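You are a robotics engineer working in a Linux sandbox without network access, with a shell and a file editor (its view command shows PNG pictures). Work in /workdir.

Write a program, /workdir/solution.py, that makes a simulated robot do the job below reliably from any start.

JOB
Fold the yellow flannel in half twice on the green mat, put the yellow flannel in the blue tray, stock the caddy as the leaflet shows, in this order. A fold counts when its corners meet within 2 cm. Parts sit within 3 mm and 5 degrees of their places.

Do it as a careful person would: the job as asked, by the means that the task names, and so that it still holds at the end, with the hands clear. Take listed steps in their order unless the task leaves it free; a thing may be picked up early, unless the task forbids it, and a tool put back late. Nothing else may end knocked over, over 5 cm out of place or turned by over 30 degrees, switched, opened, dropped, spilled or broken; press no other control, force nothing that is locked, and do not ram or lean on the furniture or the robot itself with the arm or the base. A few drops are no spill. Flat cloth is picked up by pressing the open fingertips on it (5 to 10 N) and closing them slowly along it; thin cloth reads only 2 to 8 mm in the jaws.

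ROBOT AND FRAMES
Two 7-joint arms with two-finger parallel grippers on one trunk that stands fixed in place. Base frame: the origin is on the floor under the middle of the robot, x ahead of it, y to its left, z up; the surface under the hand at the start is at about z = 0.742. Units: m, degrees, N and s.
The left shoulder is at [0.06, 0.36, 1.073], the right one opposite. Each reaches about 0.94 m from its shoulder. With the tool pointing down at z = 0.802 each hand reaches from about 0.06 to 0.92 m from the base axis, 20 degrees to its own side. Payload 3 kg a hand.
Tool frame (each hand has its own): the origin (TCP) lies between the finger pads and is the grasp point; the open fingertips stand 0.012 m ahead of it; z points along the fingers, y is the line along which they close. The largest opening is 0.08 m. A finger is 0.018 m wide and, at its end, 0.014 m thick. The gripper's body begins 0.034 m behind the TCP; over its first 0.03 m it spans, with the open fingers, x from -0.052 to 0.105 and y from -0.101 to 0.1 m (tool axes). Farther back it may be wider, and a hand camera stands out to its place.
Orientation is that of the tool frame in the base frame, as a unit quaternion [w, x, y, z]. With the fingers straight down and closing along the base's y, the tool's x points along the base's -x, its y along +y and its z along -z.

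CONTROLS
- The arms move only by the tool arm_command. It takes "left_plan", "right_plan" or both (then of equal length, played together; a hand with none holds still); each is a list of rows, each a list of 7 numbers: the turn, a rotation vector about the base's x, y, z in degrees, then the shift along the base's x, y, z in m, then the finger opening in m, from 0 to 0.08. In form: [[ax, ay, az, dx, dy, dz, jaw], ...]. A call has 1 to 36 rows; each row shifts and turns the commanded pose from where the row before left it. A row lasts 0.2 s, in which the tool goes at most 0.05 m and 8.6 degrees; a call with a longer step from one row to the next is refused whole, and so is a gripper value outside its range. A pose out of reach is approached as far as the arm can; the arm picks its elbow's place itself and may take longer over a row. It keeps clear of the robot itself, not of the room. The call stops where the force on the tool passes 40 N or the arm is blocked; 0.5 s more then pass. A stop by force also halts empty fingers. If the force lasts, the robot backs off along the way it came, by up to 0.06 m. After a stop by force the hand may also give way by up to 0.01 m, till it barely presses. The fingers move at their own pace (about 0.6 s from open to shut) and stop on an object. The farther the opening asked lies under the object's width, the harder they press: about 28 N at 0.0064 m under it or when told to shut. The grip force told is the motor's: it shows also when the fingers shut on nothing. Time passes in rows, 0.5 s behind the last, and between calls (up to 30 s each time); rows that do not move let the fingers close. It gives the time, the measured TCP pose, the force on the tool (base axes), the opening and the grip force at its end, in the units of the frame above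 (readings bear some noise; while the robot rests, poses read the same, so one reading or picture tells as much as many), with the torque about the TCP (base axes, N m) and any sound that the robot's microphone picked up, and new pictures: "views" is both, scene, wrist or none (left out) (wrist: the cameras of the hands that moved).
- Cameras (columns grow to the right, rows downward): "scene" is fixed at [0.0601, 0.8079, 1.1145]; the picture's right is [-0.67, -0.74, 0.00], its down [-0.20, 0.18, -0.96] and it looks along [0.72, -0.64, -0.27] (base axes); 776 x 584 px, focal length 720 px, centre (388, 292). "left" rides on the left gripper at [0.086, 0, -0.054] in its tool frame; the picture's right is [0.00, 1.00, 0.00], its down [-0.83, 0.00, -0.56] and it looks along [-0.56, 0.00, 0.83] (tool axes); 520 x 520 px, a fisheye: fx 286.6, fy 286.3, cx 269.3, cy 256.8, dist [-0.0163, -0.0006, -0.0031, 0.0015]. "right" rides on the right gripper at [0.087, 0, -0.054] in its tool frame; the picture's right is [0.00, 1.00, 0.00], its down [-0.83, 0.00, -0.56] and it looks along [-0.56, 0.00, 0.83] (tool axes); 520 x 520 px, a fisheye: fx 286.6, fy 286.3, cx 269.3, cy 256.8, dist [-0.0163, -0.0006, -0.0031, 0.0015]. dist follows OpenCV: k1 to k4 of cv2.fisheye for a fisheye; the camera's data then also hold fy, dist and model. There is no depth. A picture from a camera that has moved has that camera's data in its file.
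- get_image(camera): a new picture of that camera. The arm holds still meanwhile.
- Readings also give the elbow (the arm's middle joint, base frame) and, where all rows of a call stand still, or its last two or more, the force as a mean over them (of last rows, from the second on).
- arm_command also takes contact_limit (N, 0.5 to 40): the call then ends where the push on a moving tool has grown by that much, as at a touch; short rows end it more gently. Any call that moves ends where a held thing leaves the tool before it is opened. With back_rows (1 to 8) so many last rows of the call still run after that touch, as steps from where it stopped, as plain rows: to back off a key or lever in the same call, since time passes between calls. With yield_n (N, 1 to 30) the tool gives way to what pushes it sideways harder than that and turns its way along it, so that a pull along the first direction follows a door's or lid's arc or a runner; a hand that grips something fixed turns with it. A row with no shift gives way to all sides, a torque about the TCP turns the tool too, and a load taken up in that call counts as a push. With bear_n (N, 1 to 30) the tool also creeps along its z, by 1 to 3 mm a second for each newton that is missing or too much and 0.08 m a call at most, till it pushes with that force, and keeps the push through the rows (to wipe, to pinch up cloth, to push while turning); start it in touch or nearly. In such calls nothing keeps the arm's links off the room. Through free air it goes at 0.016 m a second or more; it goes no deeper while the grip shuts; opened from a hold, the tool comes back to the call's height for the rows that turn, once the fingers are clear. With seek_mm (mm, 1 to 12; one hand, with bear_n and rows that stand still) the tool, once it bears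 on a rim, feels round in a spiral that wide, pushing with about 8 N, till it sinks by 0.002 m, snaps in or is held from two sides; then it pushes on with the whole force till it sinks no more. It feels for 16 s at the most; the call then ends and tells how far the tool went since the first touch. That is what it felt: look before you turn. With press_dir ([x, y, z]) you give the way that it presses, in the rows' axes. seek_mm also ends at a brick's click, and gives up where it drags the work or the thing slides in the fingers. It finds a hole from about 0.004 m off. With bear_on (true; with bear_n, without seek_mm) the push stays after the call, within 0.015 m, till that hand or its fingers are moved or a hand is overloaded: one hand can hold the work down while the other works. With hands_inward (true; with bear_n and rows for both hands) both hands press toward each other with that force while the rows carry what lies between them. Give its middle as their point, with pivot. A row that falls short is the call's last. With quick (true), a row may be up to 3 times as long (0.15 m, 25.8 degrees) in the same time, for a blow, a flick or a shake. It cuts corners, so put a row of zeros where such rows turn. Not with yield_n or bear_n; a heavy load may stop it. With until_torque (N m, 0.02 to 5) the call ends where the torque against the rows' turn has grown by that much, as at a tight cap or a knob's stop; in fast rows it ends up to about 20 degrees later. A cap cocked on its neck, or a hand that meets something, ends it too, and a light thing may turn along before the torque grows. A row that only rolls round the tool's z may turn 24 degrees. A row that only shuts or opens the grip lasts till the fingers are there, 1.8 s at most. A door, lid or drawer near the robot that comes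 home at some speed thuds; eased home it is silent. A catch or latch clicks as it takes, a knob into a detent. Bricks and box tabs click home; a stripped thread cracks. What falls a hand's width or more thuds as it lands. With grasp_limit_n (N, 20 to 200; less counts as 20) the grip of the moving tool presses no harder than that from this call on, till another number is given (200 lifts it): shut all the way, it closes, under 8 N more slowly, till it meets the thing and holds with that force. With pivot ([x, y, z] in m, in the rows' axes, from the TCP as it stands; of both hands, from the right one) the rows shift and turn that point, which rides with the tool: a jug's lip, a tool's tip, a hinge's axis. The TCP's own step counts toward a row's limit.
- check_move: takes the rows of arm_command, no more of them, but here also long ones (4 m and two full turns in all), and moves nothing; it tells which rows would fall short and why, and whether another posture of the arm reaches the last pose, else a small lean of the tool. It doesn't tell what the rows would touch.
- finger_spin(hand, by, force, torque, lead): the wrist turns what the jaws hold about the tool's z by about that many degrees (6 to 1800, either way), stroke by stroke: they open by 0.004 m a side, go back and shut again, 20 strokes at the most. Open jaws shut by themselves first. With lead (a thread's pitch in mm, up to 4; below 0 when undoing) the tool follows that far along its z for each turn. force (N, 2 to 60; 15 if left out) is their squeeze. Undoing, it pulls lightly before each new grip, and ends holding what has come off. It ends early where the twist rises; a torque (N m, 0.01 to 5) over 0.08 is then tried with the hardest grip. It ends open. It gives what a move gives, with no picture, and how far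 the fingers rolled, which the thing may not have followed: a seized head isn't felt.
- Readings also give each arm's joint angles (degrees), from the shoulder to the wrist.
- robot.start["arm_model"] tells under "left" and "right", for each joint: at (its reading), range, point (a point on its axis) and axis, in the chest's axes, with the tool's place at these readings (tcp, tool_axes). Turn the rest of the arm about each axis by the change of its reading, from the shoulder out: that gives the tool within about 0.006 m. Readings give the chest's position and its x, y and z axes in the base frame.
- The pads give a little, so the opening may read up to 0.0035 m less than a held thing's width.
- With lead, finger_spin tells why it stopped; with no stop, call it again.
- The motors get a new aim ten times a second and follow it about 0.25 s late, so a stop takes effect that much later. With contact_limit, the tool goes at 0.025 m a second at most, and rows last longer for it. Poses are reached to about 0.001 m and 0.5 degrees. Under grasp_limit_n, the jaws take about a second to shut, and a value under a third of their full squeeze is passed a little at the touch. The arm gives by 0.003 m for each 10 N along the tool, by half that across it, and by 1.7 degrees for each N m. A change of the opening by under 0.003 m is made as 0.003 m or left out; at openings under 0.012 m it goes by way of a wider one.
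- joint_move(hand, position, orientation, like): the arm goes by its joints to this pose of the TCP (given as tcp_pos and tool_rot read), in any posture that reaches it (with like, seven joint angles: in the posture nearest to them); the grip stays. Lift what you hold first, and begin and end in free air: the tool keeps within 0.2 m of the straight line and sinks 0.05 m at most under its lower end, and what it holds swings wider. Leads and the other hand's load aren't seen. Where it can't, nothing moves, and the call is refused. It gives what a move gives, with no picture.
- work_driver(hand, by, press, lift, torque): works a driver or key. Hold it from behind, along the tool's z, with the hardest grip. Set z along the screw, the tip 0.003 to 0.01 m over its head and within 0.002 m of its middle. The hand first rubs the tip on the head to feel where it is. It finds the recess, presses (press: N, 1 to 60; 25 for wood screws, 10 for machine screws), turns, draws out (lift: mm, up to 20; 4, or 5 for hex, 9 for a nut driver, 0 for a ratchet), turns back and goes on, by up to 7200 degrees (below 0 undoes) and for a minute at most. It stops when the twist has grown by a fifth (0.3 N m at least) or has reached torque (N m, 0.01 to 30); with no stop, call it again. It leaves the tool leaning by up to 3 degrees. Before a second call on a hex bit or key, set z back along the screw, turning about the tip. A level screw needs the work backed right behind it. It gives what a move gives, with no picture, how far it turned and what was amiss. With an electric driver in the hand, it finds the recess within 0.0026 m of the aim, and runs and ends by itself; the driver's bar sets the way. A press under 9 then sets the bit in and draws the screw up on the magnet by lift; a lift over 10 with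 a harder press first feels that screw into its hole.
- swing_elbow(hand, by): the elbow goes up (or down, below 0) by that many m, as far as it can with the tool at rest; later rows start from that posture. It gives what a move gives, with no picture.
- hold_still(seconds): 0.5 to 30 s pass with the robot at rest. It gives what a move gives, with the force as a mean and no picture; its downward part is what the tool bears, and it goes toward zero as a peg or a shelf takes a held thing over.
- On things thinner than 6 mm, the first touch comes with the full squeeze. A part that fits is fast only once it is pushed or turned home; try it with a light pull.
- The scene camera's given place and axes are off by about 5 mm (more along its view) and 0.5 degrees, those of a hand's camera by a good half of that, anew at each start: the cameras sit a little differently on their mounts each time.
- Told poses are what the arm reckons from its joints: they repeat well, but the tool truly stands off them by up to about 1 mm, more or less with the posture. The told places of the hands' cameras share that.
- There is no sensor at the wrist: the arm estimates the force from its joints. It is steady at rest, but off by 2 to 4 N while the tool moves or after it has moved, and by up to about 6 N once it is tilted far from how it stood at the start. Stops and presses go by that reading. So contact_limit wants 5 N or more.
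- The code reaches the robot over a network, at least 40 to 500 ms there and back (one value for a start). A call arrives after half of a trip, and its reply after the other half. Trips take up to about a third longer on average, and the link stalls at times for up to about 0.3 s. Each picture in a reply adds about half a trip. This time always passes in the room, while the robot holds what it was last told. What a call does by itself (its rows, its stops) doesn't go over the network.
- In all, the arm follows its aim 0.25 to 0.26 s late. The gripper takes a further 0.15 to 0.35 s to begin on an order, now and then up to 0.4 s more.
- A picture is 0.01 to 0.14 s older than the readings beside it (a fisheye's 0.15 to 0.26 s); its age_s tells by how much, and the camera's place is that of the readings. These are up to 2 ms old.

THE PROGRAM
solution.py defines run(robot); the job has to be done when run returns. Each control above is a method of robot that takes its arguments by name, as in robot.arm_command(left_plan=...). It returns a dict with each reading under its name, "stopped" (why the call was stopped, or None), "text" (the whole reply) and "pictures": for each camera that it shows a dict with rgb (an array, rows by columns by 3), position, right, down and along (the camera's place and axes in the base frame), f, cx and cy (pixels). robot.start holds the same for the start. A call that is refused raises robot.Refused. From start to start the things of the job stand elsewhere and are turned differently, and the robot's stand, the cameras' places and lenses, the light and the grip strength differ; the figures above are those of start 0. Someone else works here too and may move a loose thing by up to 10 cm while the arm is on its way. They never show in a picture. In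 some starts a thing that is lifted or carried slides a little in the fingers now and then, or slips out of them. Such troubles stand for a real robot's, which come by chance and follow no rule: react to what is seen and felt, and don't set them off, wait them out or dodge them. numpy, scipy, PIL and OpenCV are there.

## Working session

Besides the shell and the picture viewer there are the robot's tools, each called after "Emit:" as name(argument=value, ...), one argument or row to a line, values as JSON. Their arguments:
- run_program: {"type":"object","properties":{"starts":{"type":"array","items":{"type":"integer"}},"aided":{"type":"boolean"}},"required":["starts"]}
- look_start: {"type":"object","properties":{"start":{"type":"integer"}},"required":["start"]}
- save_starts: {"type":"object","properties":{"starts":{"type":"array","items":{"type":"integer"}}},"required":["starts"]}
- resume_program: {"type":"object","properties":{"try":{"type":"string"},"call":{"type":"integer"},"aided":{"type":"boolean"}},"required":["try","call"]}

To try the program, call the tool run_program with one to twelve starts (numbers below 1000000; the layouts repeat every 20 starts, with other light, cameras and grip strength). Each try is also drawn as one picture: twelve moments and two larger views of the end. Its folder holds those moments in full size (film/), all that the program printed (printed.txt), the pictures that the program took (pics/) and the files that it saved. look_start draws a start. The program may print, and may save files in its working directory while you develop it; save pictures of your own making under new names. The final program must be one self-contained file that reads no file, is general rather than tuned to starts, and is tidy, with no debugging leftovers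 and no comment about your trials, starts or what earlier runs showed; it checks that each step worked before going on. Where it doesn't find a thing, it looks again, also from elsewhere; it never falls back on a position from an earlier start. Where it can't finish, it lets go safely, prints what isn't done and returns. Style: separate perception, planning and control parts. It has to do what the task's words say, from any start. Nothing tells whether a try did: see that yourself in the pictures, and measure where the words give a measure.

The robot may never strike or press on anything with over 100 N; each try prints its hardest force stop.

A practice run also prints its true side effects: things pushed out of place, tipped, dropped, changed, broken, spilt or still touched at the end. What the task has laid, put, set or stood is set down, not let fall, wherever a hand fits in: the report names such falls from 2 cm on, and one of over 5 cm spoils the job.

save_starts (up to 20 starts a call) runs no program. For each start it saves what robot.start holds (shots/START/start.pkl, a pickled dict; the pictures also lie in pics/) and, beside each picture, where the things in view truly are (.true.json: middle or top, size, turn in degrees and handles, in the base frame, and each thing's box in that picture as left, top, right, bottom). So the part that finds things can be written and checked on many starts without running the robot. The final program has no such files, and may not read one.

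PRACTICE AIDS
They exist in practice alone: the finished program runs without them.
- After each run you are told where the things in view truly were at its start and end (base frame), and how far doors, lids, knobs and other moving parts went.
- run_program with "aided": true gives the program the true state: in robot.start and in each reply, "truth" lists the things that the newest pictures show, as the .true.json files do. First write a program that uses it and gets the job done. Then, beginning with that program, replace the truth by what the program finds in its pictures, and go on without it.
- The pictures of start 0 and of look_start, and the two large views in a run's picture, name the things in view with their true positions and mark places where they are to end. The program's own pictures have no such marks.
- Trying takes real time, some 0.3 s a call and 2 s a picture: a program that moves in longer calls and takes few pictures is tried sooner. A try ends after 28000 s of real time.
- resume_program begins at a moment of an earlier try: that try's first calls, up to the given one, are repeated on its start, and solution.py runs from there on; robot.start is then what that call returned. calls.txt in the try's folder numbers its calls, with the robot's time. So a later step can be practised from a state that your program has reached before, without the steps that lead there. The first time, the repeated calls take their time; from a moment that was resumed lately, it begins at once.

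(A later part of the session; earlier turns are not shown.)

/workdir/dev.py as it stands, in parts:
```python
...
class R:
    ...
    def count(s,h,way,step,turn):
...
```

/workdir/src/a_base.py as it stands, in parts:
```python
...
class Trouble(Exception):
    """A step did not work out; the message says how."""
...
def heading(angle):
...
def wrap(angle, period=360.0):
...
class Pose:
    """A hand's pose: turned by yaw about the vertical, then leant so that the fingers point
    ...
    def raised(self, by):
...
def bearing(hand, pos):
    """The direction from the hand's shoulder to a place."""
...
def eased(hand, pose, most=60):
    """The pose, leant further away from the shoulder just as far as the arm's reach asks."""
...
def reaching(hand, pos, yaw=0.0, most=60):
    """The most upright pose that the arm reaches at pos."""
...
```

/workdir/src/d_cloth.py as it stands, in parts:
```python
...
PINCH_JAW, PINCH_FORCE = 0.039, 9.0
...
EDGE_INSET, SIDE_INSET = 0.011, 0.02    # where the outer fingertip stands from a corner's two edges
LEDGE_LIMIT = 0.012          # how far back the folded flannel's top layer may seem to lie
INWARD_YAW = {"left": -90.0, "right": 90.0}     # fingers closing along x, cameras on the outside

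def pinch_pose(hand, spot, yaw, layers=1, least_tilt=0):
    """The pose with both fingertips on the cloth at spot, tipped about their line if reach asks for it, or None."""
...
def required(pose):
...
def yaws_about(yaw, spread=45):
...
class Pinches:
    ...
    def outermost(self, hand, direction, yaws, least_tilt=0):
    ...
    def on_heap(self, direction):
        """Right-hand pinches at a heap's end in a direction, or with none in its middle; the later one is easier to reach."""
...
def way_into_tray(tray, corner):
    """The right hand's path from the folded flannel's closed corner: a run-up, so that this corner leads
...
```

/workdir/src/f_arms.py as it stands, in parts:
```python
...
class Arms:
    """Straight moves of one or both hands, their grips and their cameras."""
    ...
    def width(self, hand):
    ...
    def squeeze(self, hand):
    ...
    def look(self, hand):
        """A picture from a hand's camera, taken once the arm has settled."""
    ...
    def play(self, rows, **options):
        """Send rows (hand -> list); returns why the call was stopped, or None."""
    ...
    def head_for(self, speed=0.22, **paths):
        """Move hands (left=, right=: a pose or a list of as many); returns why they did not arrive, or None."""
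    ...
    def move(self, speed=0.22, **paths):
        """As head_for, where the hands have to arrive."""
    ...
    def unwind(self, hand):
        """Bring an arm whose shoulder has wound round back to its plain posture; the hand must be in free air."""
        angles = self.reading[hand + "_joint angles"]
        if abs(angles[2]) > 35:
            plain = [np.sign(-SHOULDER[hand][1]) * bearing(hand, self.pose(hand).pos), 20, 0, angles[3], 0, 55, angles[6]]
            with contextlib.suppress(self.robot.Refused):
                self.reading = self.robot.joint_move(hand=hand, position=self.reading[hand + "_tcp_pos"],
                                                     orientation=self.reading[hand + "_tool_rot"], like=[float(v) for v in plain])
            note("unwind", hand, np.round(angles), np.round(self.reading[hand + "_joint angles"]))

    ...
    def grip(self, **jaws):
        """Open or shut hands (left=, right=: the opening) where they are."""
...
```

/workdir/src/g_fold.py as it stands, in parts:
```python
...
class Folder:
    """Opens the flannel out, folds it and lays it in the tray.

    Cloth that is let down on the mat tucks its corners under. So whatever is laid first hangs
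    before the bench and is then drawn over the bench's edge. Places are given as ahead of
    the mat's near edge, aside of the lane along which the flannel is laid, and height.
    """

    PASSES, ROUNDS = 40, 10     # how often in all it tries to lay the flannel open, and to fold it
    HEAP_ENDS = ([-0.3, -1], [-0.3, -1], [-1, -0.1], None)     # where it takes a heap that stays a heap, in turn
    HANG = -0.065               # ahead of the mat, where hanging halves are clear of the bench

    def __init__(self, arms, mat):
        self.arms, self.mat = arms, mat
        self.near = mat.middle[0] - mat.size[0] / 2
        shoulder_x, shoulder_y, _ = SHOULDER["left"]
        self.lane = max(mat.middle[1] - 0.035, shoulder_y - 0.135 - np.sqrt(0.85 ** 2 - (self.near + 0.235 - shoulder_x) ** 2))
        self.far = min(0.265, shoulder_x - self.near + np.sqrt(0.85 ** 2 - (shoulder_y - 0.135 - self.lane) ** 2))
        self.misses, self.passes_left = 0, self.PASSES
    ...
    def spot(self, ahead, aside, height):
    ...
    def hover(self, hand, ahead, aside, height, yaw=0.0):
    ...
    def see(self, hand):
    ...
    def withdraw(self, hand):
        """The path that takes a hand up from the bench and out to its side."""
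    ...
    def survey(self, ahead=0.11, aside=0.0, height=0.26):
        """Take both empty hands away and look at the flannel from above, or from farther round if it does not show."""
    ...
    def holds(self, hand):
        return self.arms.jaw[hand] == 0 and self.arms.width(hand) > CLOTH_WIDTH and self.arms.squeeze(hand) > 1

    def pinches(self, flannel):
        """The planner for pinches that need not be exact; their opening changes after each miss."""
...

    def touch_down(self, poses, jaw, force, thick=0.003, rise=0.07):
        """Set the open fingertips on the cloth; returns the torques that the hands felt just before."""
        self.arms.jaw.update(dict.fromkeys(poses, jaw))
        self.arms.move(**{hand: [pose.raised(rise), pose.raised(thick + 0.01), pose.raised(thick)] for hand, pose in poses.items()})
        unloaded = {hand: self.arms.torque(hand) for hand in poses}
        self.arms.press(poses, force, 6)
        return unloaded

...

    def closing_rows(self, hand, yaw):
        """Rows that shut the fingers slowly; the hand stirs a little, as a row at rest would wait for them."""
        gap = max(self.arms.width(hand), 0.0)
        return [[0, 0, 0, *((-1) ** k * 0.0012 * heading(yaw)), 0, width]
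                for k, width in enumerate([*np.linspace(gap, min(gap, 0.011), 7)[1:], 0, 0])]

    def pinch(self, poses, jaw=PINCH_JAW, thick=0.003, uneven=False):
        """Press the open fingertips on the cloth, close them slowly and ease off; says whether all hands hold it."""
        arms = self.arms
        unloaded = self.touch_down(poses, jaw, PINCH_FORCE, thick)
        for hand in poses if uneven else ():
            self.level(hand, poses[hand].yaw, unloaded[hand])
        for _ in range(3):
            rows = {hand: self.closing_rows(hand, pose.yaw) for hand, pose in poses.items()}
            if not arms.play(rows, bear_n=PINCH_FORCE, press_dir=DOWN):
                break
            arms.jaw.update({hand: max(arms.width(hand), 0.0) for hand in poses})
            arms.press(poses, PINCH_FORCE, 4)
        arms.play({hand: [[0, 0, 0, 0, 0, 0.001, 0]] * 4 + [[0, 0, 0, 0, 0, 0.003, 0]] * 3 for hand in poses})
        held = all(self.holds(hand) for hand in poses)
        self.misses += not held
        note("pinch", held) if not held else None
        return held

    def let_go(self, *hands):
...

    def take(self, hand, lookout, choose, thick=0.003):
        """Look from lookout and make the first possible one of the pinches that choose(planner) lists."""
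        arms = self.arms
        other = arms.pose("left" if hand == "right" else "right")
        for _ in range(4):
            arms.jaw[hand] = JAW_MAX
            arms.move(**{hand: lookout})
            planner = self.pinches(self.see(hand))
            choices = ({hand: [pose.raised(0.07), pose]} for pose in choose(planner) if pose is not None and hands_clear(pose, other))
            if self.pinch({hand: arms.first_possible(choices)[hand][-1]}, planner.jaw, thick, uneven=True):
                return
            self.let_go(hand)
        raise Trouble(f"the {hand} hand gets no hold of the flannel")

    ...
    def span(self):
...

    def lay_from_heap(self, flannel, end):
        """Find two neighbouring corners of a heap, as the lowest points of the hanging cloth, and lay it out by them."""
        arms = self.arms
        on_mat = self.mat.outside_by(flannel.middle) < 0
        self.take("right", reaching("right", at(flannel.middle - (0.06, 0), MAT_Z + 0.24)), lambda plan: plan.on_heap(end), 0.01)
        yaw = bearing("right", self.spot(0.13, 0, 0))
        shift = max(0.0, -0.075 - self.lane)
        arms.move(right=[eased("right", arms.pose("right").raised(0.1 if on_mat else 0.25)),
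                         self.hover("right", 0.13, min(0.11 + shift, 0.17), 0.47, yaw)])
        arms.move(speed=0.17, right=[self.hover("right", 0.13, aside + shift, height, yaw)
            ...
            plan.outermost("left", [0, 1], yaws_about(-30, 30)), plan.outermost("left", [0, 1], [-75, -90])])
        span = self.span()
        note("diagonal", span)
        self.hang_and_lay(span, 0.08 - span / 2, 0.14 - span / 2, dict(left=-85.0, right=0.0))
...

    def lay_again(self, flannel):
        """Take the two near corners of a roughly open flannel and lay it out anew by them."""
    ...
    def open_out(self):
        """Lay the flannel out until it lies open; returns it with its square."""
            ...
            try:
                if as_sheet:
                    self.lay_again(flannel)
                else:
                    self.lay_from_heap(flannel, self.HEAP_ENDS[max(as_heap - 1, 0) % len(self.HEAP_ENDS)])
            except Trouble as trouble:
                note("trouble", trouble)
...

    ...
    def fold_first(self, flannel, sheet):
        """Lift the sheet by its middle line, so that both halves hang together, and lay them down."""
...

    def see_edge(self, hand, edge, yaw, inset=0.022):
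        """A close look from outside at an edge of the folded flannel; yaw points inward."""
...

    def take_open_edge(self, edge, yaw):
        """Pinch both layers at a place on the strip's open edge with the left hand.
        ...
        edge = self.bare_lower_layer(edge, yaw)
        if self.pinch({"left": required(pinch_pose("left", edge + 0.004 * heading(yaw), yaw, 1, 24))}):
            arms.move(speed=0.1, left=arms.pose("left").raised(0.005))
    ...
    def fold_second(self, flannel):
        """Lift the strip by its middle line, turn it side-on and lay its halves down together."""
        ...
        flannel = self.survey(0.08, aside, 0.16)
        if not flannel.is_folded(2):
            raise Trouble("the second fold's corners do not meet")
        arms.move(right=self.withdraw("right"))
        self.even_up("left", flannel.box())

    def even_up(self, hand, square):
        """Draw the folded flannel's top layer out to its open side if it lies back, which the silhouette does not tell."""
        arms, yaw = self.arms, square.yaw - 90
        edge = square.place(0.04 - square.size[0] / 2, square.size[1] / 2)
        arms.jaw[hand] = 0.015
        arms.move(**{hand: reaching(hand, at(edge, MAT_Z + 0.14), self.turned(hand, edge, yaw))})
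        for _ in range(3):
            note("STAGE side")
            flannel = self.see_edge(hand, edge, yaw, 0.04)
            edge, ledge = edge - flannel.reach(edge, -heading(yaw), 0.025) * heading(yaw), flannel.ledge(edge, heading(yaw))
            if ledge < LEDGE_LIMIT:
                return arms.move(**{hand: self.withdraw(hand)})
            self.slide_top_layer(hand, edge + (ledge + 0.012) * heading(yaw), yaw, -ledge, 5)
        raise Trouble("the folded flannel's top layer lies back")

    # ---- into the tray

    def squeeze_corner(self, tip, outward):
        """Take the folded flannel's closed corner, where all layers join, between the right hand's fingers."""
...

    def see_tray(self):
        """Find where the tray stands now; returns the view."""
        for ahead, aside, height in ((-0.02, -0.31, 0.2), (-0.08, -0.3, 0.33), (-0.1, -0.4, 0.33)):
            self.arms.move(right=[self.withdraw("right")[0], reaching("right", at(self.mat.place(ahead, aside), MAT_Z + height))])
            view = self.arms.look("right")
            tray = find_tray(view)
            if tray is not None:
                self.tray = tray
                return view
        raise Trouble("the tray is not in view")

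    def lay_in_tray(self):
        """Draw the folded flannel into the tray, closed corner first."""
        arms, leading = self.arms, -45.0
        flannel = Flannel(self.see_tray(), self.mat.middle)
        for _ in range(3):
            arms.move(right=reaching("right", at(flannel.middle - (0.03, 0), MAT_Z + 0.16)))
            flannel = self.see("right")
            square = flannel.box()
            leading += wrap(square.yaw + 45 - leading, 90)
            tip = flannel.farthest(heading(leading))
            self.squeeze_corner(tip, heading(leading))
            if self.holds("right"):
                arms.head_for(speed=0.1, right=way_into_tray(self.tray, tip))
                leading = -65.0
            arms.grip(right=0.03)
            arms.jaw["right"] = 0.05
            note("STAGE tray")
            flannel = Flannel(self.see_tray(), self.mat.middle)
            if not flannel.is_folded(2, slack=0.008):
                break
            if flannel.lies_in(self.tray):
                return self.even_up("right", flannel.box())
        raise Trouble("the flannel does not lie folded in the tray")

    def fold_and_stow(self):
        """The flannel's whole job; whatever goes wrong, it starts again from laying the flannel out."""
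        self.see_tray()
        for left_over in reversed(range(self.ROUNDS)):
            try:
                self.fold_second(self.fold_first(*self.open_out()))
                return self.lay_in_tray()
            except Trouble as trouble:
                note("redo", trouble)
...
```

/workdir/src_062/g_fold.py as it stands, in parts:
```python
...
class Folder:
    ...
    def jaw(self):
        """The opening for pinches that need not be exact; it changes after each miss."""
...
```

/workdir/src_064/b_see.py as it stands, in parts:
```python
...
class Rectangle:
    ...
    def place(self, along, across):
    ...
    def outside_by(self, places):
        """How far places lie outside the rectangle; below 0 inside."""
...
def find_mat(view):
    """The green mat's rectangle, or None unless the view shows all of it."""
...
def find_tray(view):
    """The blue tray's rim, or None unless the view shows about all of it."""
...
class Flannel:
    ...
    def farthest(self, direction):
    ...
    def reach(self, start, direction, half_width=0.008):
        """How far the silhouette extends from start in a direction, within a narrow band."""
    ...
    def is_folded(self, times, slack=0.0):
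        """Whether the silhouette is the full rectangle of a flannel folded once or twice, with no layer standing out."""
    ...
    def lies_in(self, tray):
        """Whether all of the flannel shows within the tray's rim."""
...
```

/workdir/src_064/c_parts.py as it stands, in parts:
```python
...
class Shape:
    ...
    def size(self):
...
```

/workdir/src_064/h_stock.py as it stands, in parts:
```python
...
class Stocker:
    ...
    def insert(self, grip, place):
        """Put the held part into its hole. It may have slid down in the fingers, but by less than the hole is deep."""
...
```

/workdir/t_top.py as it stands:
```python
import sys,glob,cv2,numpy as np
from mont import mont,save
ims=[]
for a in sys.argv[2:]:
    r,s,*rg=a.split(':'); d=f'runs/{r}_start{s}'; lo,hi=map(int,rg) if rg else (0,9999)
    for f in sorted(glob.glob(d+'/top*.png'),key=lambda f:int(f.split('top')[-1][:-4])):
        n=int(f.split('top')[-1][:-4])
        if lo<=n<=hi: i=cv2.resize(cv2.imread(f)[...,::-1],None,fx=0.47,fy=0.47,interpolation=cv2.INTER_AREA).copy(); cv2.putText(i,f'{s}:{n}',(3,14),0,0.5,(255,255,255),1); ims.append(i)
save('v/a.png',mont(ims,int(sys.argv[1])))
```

View /workdir/v/a.png

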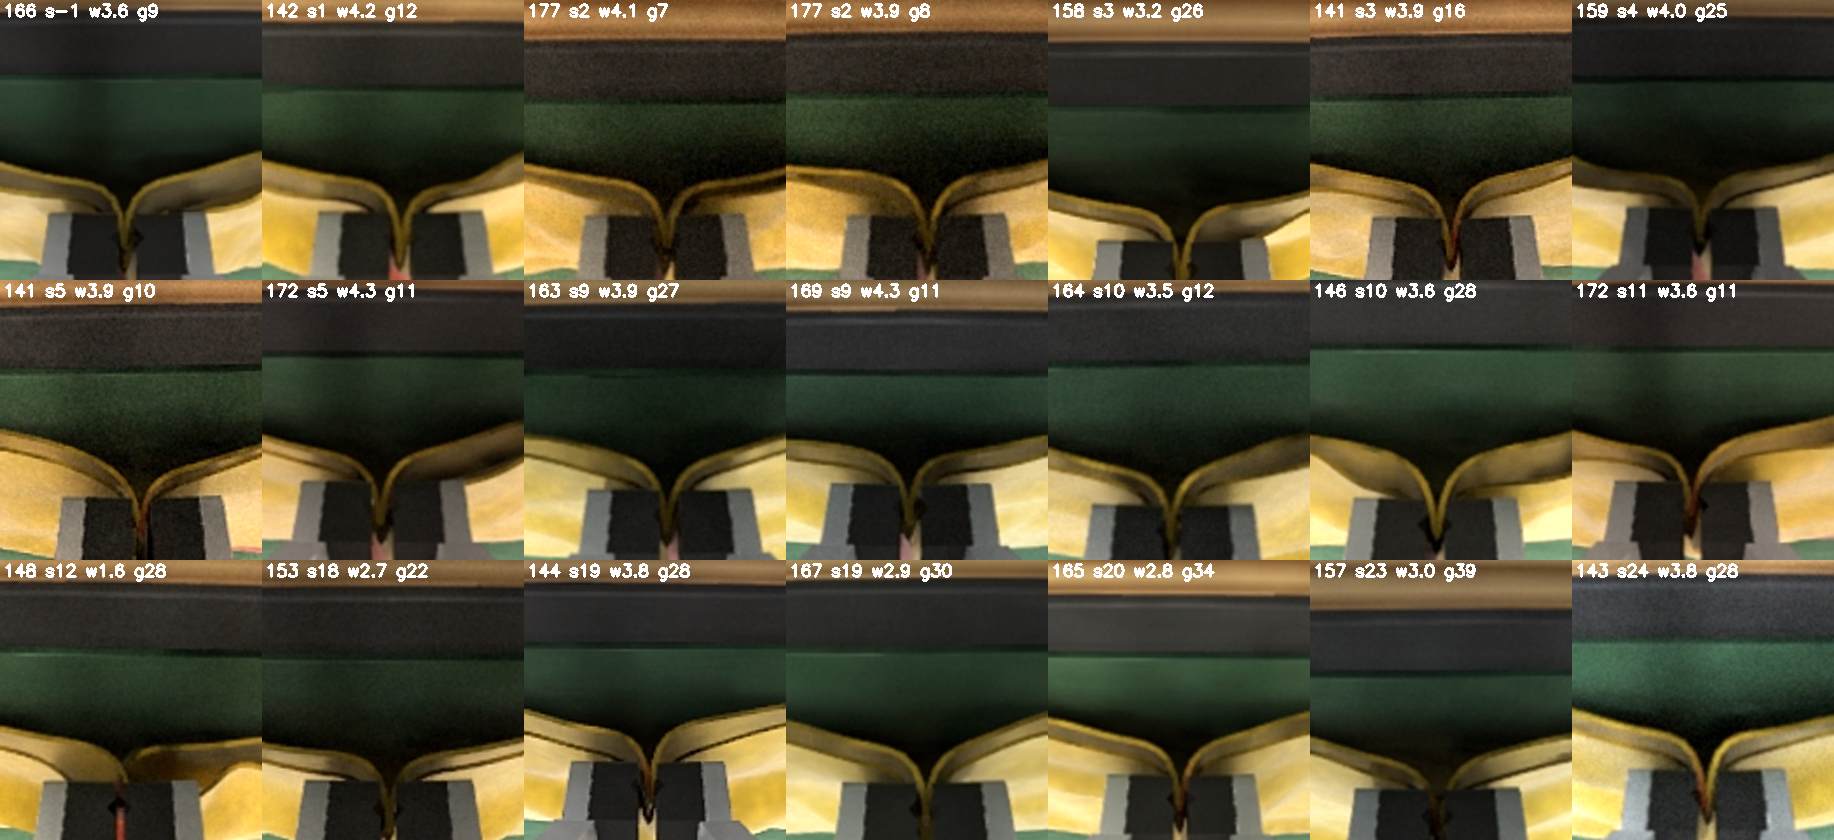

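```bash
cd /workdir && python3 t_top.py 6 064:165:241:356 064:169:186:295 && grep -B12 -m1 'arms find no way' runs/064_start169/log.txt | cut -c1-260
```

```text
[189] take>see>look t= r=3 {'camera': 'right'}  [[0.692, -0.361, 0.745], [0.685, -0.366, 0.751], [0.686, -0.362, 0.748], [0.684, -0.364, 0.747]] 0.25
[190] take>first_possible>possible t= r=1  
[191] touch_down>move>head_for t=396.2 r=5   r:[0.6744, -0.4919, 0.7659] F[3.3, 2.6, 1.9] T[-0.24, 0.29, -0.04] w0.0451 g0.0 r-0.13
[192] pinch>touch_down>press t=398.2 r=12 {'bear_n': 9.0, 'press_dir': [0.0, 0.0, -1.0]}  r:[0.675, -0.4922, 0.7604] F[0.6, 1.3, 9.2] T[0.23, 0.21, 0.15] w0.0451 g0.2 r0.2
[193] take>pinch>level t=400.1 r=15 {'bear_n': 9.0, 'press_dir': [0.0, 0.0, -1.0]}  r:[0.6759, -0.4923, 0.76] F[-2.3, 1.4, 8.9] T[-0.03, -0.06, 0.15] w0.0451 g0.4 r1.01
[194] lay_from_heap>take>pinch t=403.0 r=26 {'bear_n': 9.0, 'press_dir': [0.0, 0.0, -1.0]}  r:[0.6769, -0.4919, 0.7607] F[0.1, -0.3, 8.6] T[-0.01, 0.08, -0.07] w0.0065 g21.0 r1.09
[195] lay_from_heap>take>pinch t=405.2 r=14   r:[0.6741, -0.492, 0.7679] F[0.5, 0.9, 2.1] T[-0.15, 0.0, 0.04] w0.0065 g21.0 r1.15
[196] lay_from_heap>move>head_for t=409.8 r=36   r:[0.6821, 0.0135, 1.2115] F[1.1, -3.0, 2.3] T[0.19, 0.08, 0.09] w0.0065 g20.9 r1.43
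[197] lay_from_heap>move>head_for t=414.3 r=34   r:[0.682, -0.3743, 0.8628] F[0.8, 0.4, 1.2] T[-0.01, -0.06, 0.1] w0.0065 g20.7 r-0.05
[198] take>move>head_for t=417.3 r=15   l:[0.7212, -0.0242, 0.9634] F[-1.4, 0.0, -0.2] T[0.03, -0.11, 0.01] w0.0797 g0.0 r0.11
[199] see>look>wait t=418.6 r=10 {'seconds': 0.5} 
[200] take>see>look t= r=4 {'camera': 'left'}  [[0.626, -0.279, 0.743], [0.67, -0.324, 0.761], [0.644, -0.325, 0.752], [0.644, -0.327, 0.752]] 0.17
trouble the arms find no way
```

View /workdir/v/a.png

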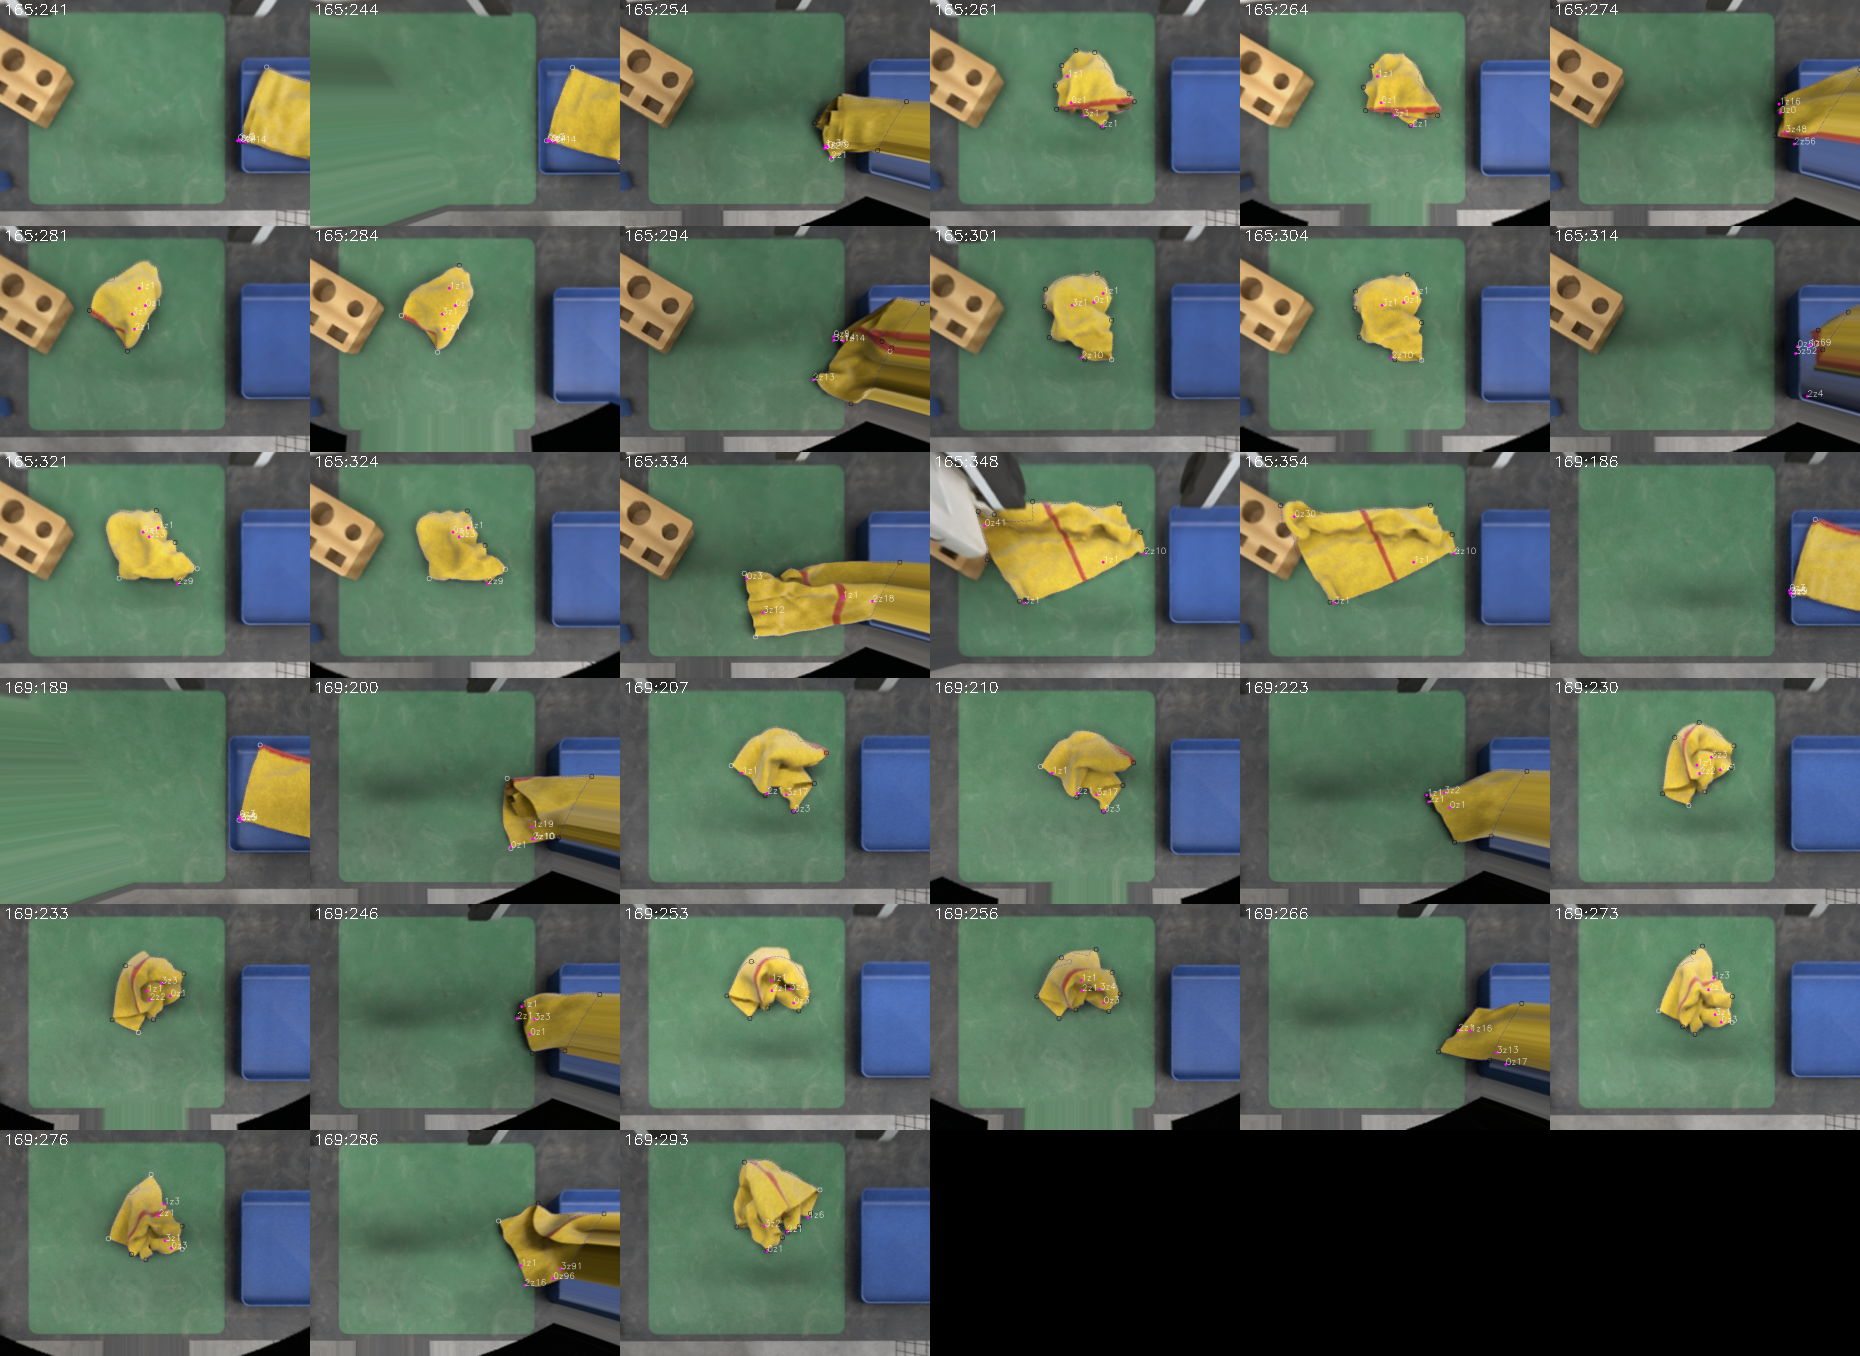

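```bash
cd /workdir && cat > solution.py <<'E'
import sys; sys.path.insert(0,'/workdir')
import harness, numpy as np
def f(m,p):
    A=m.Arms(p)
    for j in (0,0.0002,0.0005,0.001,0.002,0.003,0):
        A.grip(left=0.02); A.play({'left':[[0]*6+[0.011],[0]*6+[j],[0]*6+[j]]}); a=(A.width('left'),A.squeeze('left'))
        A.play({'left':[[0,0,0,0,0,0.001,j]]*5}); m.note('empty',j,a,A.width('left'),A.squeeze('left'))
    A.move(left=m.Pose(np.array([0.48,0.4,1.03])),right=m.Pose(np.array([0.62,-0.08,1.06])))
    mat=m.find_mat(A.look('right')); F=m.Folder(A,mat); F.see_tray(); fl=F.survey()
    for j in (0.0002,0.0005,0.001,0.0015,0,0.0005):
        A.jaw['right']=0.08; A.move(right=m.reaching('right',m.at(fl.middle-(0.06,0),m.MAT_Z+0.24))); fl=F.see('right')
        pose=F.pinches(fl).on_heap([-1,0.2])[0]
        F.touch_down({'right':pose},0.039,9,0.01)
        rows=F.closing_rows('right',pose.yaw)
        for r in rows[-2:]: r[6]=j
        A.play({'right':rows},bear_n=9,press_dir=m.DOWN); a=(A.width('right'),A.squeeze('right'))
        A.play({'right':[[0,0,0,0,0,0.001,j]]*4+[[0,0,0,0,0,0.003,j]]*3}); b=(A.width('right'),A.squeeze('right'))
        A.play({'right':[[0,0,0,0,0,0.005,j]]*4}); m.note('cloth',j,a,b,A.width('right'),A.squeeze('right'))
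        F.let_go('right')
def run(robot): harness.run(robot,f)
E
```

```text
(no output)
```

Emit:
run_program(
  starts=[161,164,168],
  aided=true,
)

```text
start 161: the program ran to its end; ended at 153 s after 90 calls; force stops 0; side effects: none; picture: runs/066_start161/film.png
truly, at the start (base frame, m): yellow flannel middle [0.737, -0.068, 0.761], its own corners [[0.763, 0.04, 0.743], [0.795, -0.071, 0.743], [0.637, -0.129, 0.745], [0.743, -0.106, 0.778]], 22% lying open; green mat top [0.758, -0.07, 0.742], turned -90.0 degrees; tray top [0.728, -0.41, 0.744], turned -90.0 degrees; polishing caddy middle [0.856, 0.32, 0.756], turned -123.0 degrees; polish bottle middle [0.58, 0.295, 0.783], turned -93.0 degrees; large felt bob middle [0.609, 0.374, 0.771], turned 51.0 degrees; small felt bob middle [0.713, 0.341, 0.773], turned -143.0 degrees; compound bar middle [0.681, 0.427, 0.767], turned -44.0 degrees; compound bar middle [0.585, 0.437, 0.767], turned -4.0 degrees; compound bar middle [0.612, 0.193, 0.767], turned -172.0 degrees; blue tray middle [0.728, -0.41, 0.755], turned -90.0 degrees
truly, at the end (base frame, m): yellow flannel middle [0.716, -0.091, 0.758], its own corners [[0.764, 0.04, 0.743], [0.795, -0.071, 0.743], [0.61, -0.168, 0.745], [0.703, -0.183, 0.767]], 27% lying open; green mat top [0.758, -0.07, 0.742], turned -90.0 degrees; tray top [0.728, -0.41, 0.744], turned -90.0 degrees; polishing caddy middle [0.856, 0.32, 0.756], turned -123.0 degrees; polish bottle middle [0.58, 0.295, 0.783], turned -93.0 degrees; large felt bob middle [0.609, 0.374, 0.771], turned 51.0 degrees; small felt bob middle [0.713, 0.341, 0.773], turned -143.0 degrees; compound bar middle [0.681, 0.427, 0.767], turned -44.0 degrees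; compound bar middle [0.585, 0.437, 0.767], turned -4.0 degrees; compound bar middle [0.612, 0.193, 0.767], turned -172.0 degrees; blue tray middle [0.728, -0.41, 0.755], turned -90.0 degrees

start 164: the program ran to its end; ended at 137 s after 91 calls; force stops 0; side effects: none; picture: runs/066_start164/film.png
truly, at the start (base frame, m): yellow flannel middle [0.732, -0.138, 0.761], its own corners [[0.688, -0.034, 0.743], [0.77, -0.1, 0.743], [0.679, -0.243, 0.743], [0.811, -0.171, 0.743]], 21% lying open; green mat top [0.758, -0.07, 0.742], turned -90.0 degrees; tray top [0.728, -0.41, 0.744], turned -90.0 degrees; polishing caddy middle [0.858, 0.25, 0.756], turned 39.0 degrees; polish bottle middle [0.585, 0.264, 0.783], turned 79.0 degrees; large felt bob middle [0.681, 0.235, 0.771], turned 175.0 degrees; small felt bob middle [0.818, 0.395, 0.773], turned 4.0 degrees; compound bar middle [0.696, 0.299, 0.767], turned 85.0 degrees; compound bar middle [0.666, 0.35, 0.767], turned -177.0 degrees; compound bar middle [0.57, 0.191, 0.767], turned 31.0 degrees; blue tray middle [0.728, -0.41, 0.755], turned -90.0 degrees
truly, at the end (base frame, m): yellow flannel middle [0.718, -0.119, 0.756], its own corners [[0.691, -0.06, 0.743], [0.774, -0.103, 0.743], [0.68, -0.245, 0.743], [0.796, -0.13, 0.743]], 21% lying open; green mat top [0.758, -0.07, 0.742], turned -90.0 degrees; tray top [0.728, -0.41, 0.744], turned -90.0 degrees; polishing caddy middle [0.858, 0.25, 0.756], turned 39.0 degrees; polish bottle middle [0.585, 0.264, 0.783], turned 79.0 degrees; large felt bob middle [0.681, 0.235, 0.771], turned 175.0 degrees; small felt bob middle [0.818, 0.395, 0.773], turned 4.0 degrees; compound bar middle [0.696, 0.299, 0.767],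 turned 85.0 degrees; compound bar middle [0.666, 0.35, 0.767], turned -177.0 degrees; compound bar middle [0.57, 0.191, 0.767], turned 31.0 degrees; blue tray middle [0.728, -0.41, 0.755], turned -90.0 degrees

start 168: the program ran to its end; ended at 132 s after 90 calls; force stops 0; side effects: none; picture: runs/066_start168/film.png
truly, at the start (base frame, m): yellow flannel middle [0.698, -0.111, 0.764], its own corners [[0.664, 0.002, 0.743], [0.737, -0.081, 0.743], [0.678, -0.24, 0.743], [0.741, -0.108, 0.76]], 19% lying open; green mat top [0.758, -0.07, 0.742], turned -90.0 degrees; tray top [0.728, -0.41, 0.744], turned -90.0 degrees; polishing caddy middle [0.823, 0.24, 0.757], turned -69.0 degrees; polish bottle middle [0.662, 0.379, 0.783], turned 35.0 degrees; large felt bob middle [0.571, 0.222, 0.771], turned -71.0 degrees; small felt bob middle [0.582, 0.371, 0.773], turned -115.0 degrees; compound bar middle [0.899, 0.422, 0.767], turned -39.0 degrees; compound bar middle [0.688, 0.268, 0.767], turned -12.0 degrees; compound bar middle [0.66, 0.199, 0.767], turned -171.0 degrees; blue tray middle [0.728, -0.41, 0.755], turned -90.0 degrees
truly, at the end (base frame, m): yellow flannel middle [0.69, -0.102, 0.757], its own corners [[0.66, -0.013, 0.743], [0.738, -0.081, 0.743], [0.679, -0.236, 0.743], [0.742, -0.096, 0.747]], 20% lying open; green mat top [0.758, -0.07, 0.742], turned -90.0 degrees; tray top [0.728, -0.41, 0.744], turned -90.0 degrees; polishing caddy middle [0.823, 0.24, 0.757], turned -69.0 degrees; polish bottle middle [0.662, 0.379, 0.783], turned 35.0 degrees; large felt bob middle [0.571, 0.222, 0.771], turned -71.0 degrees; small felt bob middle [0.582, 0.371, 0.773], turned -115.0 degrees; compound bar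 middle [0.899, 0.422, 0.767], turned -39.0 degrees; compound bar middle [0.688, 0.268, 0.767], turned -12.0 degrees; compound bar middle [0.66, 0.199, 0.767], turned -171.0 degrees; blue tray middle [0.728, -0.41, 0.755], turned -90.0 degrees
```

```bash
cd /workdir; grep -hE '^(empty|cloth|Trace|.*Error)' runs/066*/log.txt
```

```text
empty 0 (0.0, 16.2) 0.0 16.7
empty 0.0002 (0.0, 16.9) 0.0 17.3
empty 0.0005 (0.0, 16.8) 0.0 17.1
empty 0.001 (0.0, 17.2) 0.0 17.1
empty 0.002 (0.0019, 0.1) 0.0019 0.0
empty 0.003 (0.0019, 0.0) 0.0019 0.1
empty 0 (0.0, 17.4) 0.0 17.3
cloth 0.0002 (0.0032, 22.0) (0.0029, 21.8) 0.0029 21.9
cloth 0.0005 (0.009, 12.6) (0.0032, 22.0) 0.0032 21.9
cloth 0.001 (0.0029, 22.6) (0.0029, 22.1) 0.0029 22.0
cloth 0.0015 (0.0064, 18.3) (0.0032, 21.2) 0.0029 21.9
cloth 0 (0.0086, 13.1) (0.0038, 3.1) 0.0038 2.5
cloth 0.0005 (0.0077, 14.5) (0.0038, 5.3) 0.0038 5.7
empty 0 (0.0, 28.4) 0.0 28.2
empty 0.0002 (0.0, 27.8) 0.0 28.7
empty 0.0005 (0.0, 28.4) 0.0 28.5
empty 0.001 (0.0, 28.3) 0.0 28.2
empty 0.002 (0.0019, 0.0) 0.0019 0.2
empty 0.003 (0.0019, 0.2) 0.0019 0.0
empty 0 (0.0, 27.8) 0.0 28.1
cloth 0.0002 (0.0045, 12.2) (0.0032, 8.1) 0.0032 7.3
cloth 0.0005 (0.0045, 35.9) (0.0035, 36.5) 0.0035 35.8
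cloth 0.001 (0.007, 21.9) (0.0038, 35.5) 0.0038 35.4
cloth 0.0015 (0.0035, 36.1) (0.0032, 35.7) 0.0032 35.6
cloth 0 (0.0054, 22.8) (0.0045, 36.3) 0.0045 35.9
cloth 0.0005 (0.0029, 16.3) (0.0029, 15.8) 0.0029 15.7
empty 0 (0.0, 27.5) 0.0 27.2
empty 0.0002 (0.0, 28.0) 0.0 27.9
empty 0.0005 (0.0, 27.9) 0.0 28.0
empty 0.001 (0.0, 27.8) 0.0 28.5
empty 0.002 (0.0021, 0.0) 0.0021 0.0
empty 0.003 (0.0021, 0.1) 0.0021 0.0
empty 0 (0.0, 27.8) 0.0 27.9
cloth 0.0002 (0.007, 11.3) (0.0026, 36.0) 0.0026 35.8
cloth 0.0005 (0.0036, 11.2) (0.0034, 9.8) 0.0034 9.9
cloth 0.001 (0.0031, 35.8) (0.0031, 36.7) 0.0031 36.3
cloth 0.0015 (0.0039, 9.7) (0.0021, 4.7) 0.0021 4.9
cloth 0 (0.0073, 21.9) (0.0034, 36.2) 0.0034 36.3
cloth 0.0005 (0.0068, 20.1) (0.0029, 36.0) 0.0029 35.6
```

```bash
cd /workdir && python3 - <<'E'
p='src/f_arms.py'; s=open(p).read()
a=s.index('        angles = self.reading[hand + "_joint angles"]\n        if abs'); b=s.index('            with contextlib')
s=s[:a]+'''        angles, pose = self.reading[hand + "_joint angles"], self.pose(hand)
        if abs(angles[2]) > 35:
            way, swing, upper = 1 if hand == "right" else -1, bearing(hand, pose.pos), 0.85 * (127 - angles[3])
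            plain = [way * swing, upper, 0, angles[3], 0, 180 - angles[3] - upper, way * (swing - pose.yaw)]
'''+s[b:]
open(p,'w').write(s)
p='src/d_cloth.py'; s=open(p).read()
s=s.replace("LEDGE_LIMIT = 0.012          # how far back the folded flannel's top layer may seem to lie\n","SOFT_JAW = 0.002            # asking for this opening holds two layers so lightly that they can even out\n")
open(p,'w').write(s)
p='src/g_fold.py'; s=open(p).read()
def rep(a,b):
    global s
    assert s.count(a)==1,(s.count(a),a); s=s.replace(a,b)
rep('self.arms.jaw[hand] == 0 and self.arms.width','self.arms.jaw[hand] <= SOFT_JAW and self.arms.width')
rep('def closing_rows(self, hand, yaw):','def closing_rows(self, hand, yaw, shut=0.0):')
rep('7)[1:], 0, 0])]','7)[1:], shut, shut])]')
rep('thick=0.003, uneven=False):','thick=0.003, uneven=False, shut=0.0):')
rep('rows = {hand: self.closing_rows(hand, pose.yaw) for','rows = {hand: self.closing_rows(hand, pose.yaw, shut) for')
rep('[[0, 0, 0, 0, 0, 0.001, 0]] * 4 + [[0, 0, 0, 0, 0, 0.003, 0]] * 3','[[0, 0, 0, 0, 0, 0.001, shut]] * 4 + [[0, 0, 0, 0, 0, 0.003, shut]] * 3')
rep('yaw, 1, 24))}):','yaw, 1, 24))}, shut=SOFT_JAW):')
rep('thick=0.003, rise=0.07):','thick=0.003):')
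rep('[pose.raised(rise), ','[pose.raised(0.07), ')
# heap
a=s.index('    def lay_from_heap('); b=s.index('        span = self.span()\n        note("diagonal"')
s=s[:a]+'''    def trail(self, stations):
        """Let the flannel hang from the right hand and draw it along the mat, through (aside, height) stations."""
        yaw = bearing("right", self.spot(0.13, 0, 0))
        path = [self.hover("right", 0.13, aside, height, yaw) for aside, height in stations]
        self.arms.move(right=path[0])
        self.arms.move(speed=0.17, right=path[1:])

    def lay_from_heap(self, flannel, end):
        """Find two neighbouring corners of a heap, as the lowest points of the hanging cloth, and lay it out by them."""
        arms, shift = self.arms, max(0.0, -0.075 - self.lane)
        self.take("right", reaching("right", at(flannel.middle - (0.06, 0), MAT_Z + 0.24)), lambda plan: plan.on_heap(end), 0.01)
        arms.move(right=eased("right", arms.pose("right").raised(0.1 if self.mat.outside_by(flannel.middle) < 0 else 0.25)))
        self.trail([(min(0.11 + shift, 0.17), 0.47), (shift - 0.07, 0.29), (shift - 0.25, 0.13), (shift - 0.3, 0.12)])
        try:
            self.take("left", self.hover("left", 0.17, 0.05 + shift, 0.22), thick=0.005, choose=lambda plan: [
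                plan.outermost("left", [0, 1], yaws_about(-30, 30)), plan.outermost("left", [0, 1], [-75, -90])])
        except Trouble:     # held near its middle, the flannel is too short for two hands: take it by its trailing end instead
            if end == self.TRAILING_END or not self.holds("right"):
                raise
            note("short")
            arms.move(left=self.withdraw("left"), right=[arms.pose("right").raised(0.1), arms.pose("right").raised(0.17)])
            self.trail([(0.11, 0.3), (-0.02, 0.16), (-0.14, 0.05)])
            self.let_go("right")
            return self.lay_from_heap(self.survey(), self.TRAILING_END)
'''+s[b:]
rep('''    HANG = -0.065 ''','''    TRAILING_END, OPEN_CORNER = [0, 1], [-1, 1]
    HANG = -0.065 ''')
rep('''                if as_sheet:
                    self.lay_again(flannel)
                else:''','''                if as_sheet:
                    self.lay_again(flannel)
                elif flannel.is_folded(2, slack=0.015):
                    self.lay_from_heap(flannel, self.OPEN_CORNER)
                else:''')
a=s.index('    def see_edge('); b=s.index('    def take_open_edge(')
s=s[:a]+'''    def see_ledge(self, hand, edge, yaw, inset):
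        """Look closely from outside at an edge of the folded flannel, with yaw pointing inward.
        Returns where the edge lies and how far the top layer lies back from it."""
        inward, turn = heading(yaw), max(yaw, bearing(hand, edge) - 110)
        self.arms.move(**{hand: required(pinch_pose(hand, edge + inset * inward, turn, 2)).raised(0.04)})
        flannel = self.see(hand)
        edge = edge - flannel.reach(edge, -inward, 0.025) * inward
        return edge, flannel.ledge(edge, inward)

    def bare_lower_layer(self, edge, yaw):
        """Push the strip's upper layer back until a narrow ledge of the lower one shows; returns its edge."""
        arms, inward = self.arms, heading(yaw)
        arms.jaw["left"] = PINCH_JAW
        for attempt in range(5):
            edge, ledge = self.see_ledge("left", edge, yaw, 0.022)
            if ledge > 0.0065:
                return edge
            push = 0.008 + 0.001 * attempt if ledge > 0.0045 else 0.011     # the cloth springs back by some 4 mm
            self.touch_down({"left": required(pinch_pose("left", edge + (0.012 + ledge) * inward, yaw, 2))}, PINCH_JAW, 5)
            arms.play({"left": [[0, 0, 0, *(push / 4 * inward), 0, PINCH_JAW]] * 4}, bear_n=5, press_dir=DOWN)
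            arms.move(speed=0.1, left=arms.pose("left").raised(0.012))
            note("push", push)
        raise Trouble("the strip's lower layer does not show")

'''+s[b:]
a=s.index('        if not flannel.is_folded(2):\n'); b=s.index('    # ---- into the tray')
s=s[:a]+'''        arms.move(right=self.withdraw("right"))
        if not (flannel.is_folded(2) and self.layers_meet("left", flannel, 0.017)):
            raise Trouble("the second fold's corners do not meet")
        return flannel

    def layers_meet(self, hand, flannel, within):
        """Whether the top layer comes near enough to the folded flannel's open side, which the silhouette does not tell."""
        arms, square = self.arms, flannel.box()
        edge = square.place(0.04 - square.size[0] / 2, square.size[1] / 2)
        arms.jaw[hand] = PINCH_JAW
        arms.move(**{hand: reaching(hand, at(edge, MAT_Z + 0.14), -90)})
        note("STAGE side")
        _, ledge = self.see_ledge(hand, edge, square.yaw - 90, 0.04)
        arms.move(**{hand: self.withdraw(hand)})
        return ledge < within

'''+s[b:]
a=s.index('    def see_tray('); b=s.index('    def fold_and_stow(')
s=s[:a]+'''    def see_tray(self):
        """Find where the tray stands now."""
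        self.arms.jaw["right"] = JAW_MAX
        for ahead, aside, height in ((-0.02, -0.31, 0.2), (-0.08, -0.3, 0.33), (-0.1, -0.4, 0.33)):
            self.arms.move(right=[self.withdraw("right")[0], reaching("right", at(self.mat.place(ahead, aside), MAT_Z + height))])
            self.tray = find_tray(self.arms.look("right"))
            if self.tray is not None:
                return
        raise Trouble("the tray is not in view")

    def see_folded(self, place):
        """Look at the folded flannel from above a place."""
        self.arms.move(right=reaching("right", at(place - (0.03, 0), MAT_Z + 0.16)))
        flannel = self.see("right")
        if not flannel.is_folded(2, slack=0.008):
            raise Trouble("the flannel has come open")
        return flannel

    def lay_in_tray(self, flannel):
        """Draw the folded flannel into the tray, closed corner first."""
        arms, leading = self.arms, -45.0
        self.see_tray()
        flannel = self.see_folded(flannel.middle)
        for _ in range(3):
            leading += wrap(flannel.box().yaw + 45 - leading, 90)
            tip = flannel.farthest(heading(leading))
            self.squeeze_corner(tip, heading(leading))
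            if self.holds("right"):
                arms.head_for(speed=0.1, right=way_into_tray(self.tray, tip))
                leading = -65.0
            middle = arms.pose("right").pos[:2] - 0.1 * heading(leading)
            arms.grip(right=0.03)
            arms.move(right=arms.pose("right").raised(0.06))
            note("STAGE tray")
            self.see_tray()
            flannel = self.see_folded(middle)
            if flannel.lies_in(self.tray):
                if self.layers_meet("right", flannel, 0.02):
                    return
                break
        raise Trouble("the flannel does not lie folded in the tray")

'''+s[b:]
rep('''                self.fold_second(self.fold_first(*self.open_out()))
                return self.lay_in_tray()
''','''                return self.lay_in_tray(self.fold_second(self.fold_first(*self.open_out())))
''')
open(p,'w').write(s)
E
grep -n "tray" harness.py | head
```

```text
77:    """The whole job; the flannel is given up after so many real minutes. At the starts in again it is once taken out of the tray."""
81:        heap,fold,tray,stock=m.Folder.lay_from_heap,m.Folder.fold_and_stow,m.Folder.lay_in_tray,m.Stocker.stock; once=[start in again]
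88:        def tray2(s):
89:            tray(s)
92:        m.Folder.lay_from_heap,m.Folder.fold_and_stow,m.Folder.lay_in_tray,m.Stocker.stock=heap2,fold2,tray2,stock2
100:        t0=time.time(); heap,again,tray=m.Folder.lay_from_heap,m.Folder.lay_again,m.Folder.lay_in_tray
107:        def tray2(s):
108:            tray(s); log('STAGE done',round((time.time()-t0)/60))
110:        m.Folder.lay_from_heap,m.Folder.lay_again,m.Folder.lay_in_tray=heap2,again2,tray2
```

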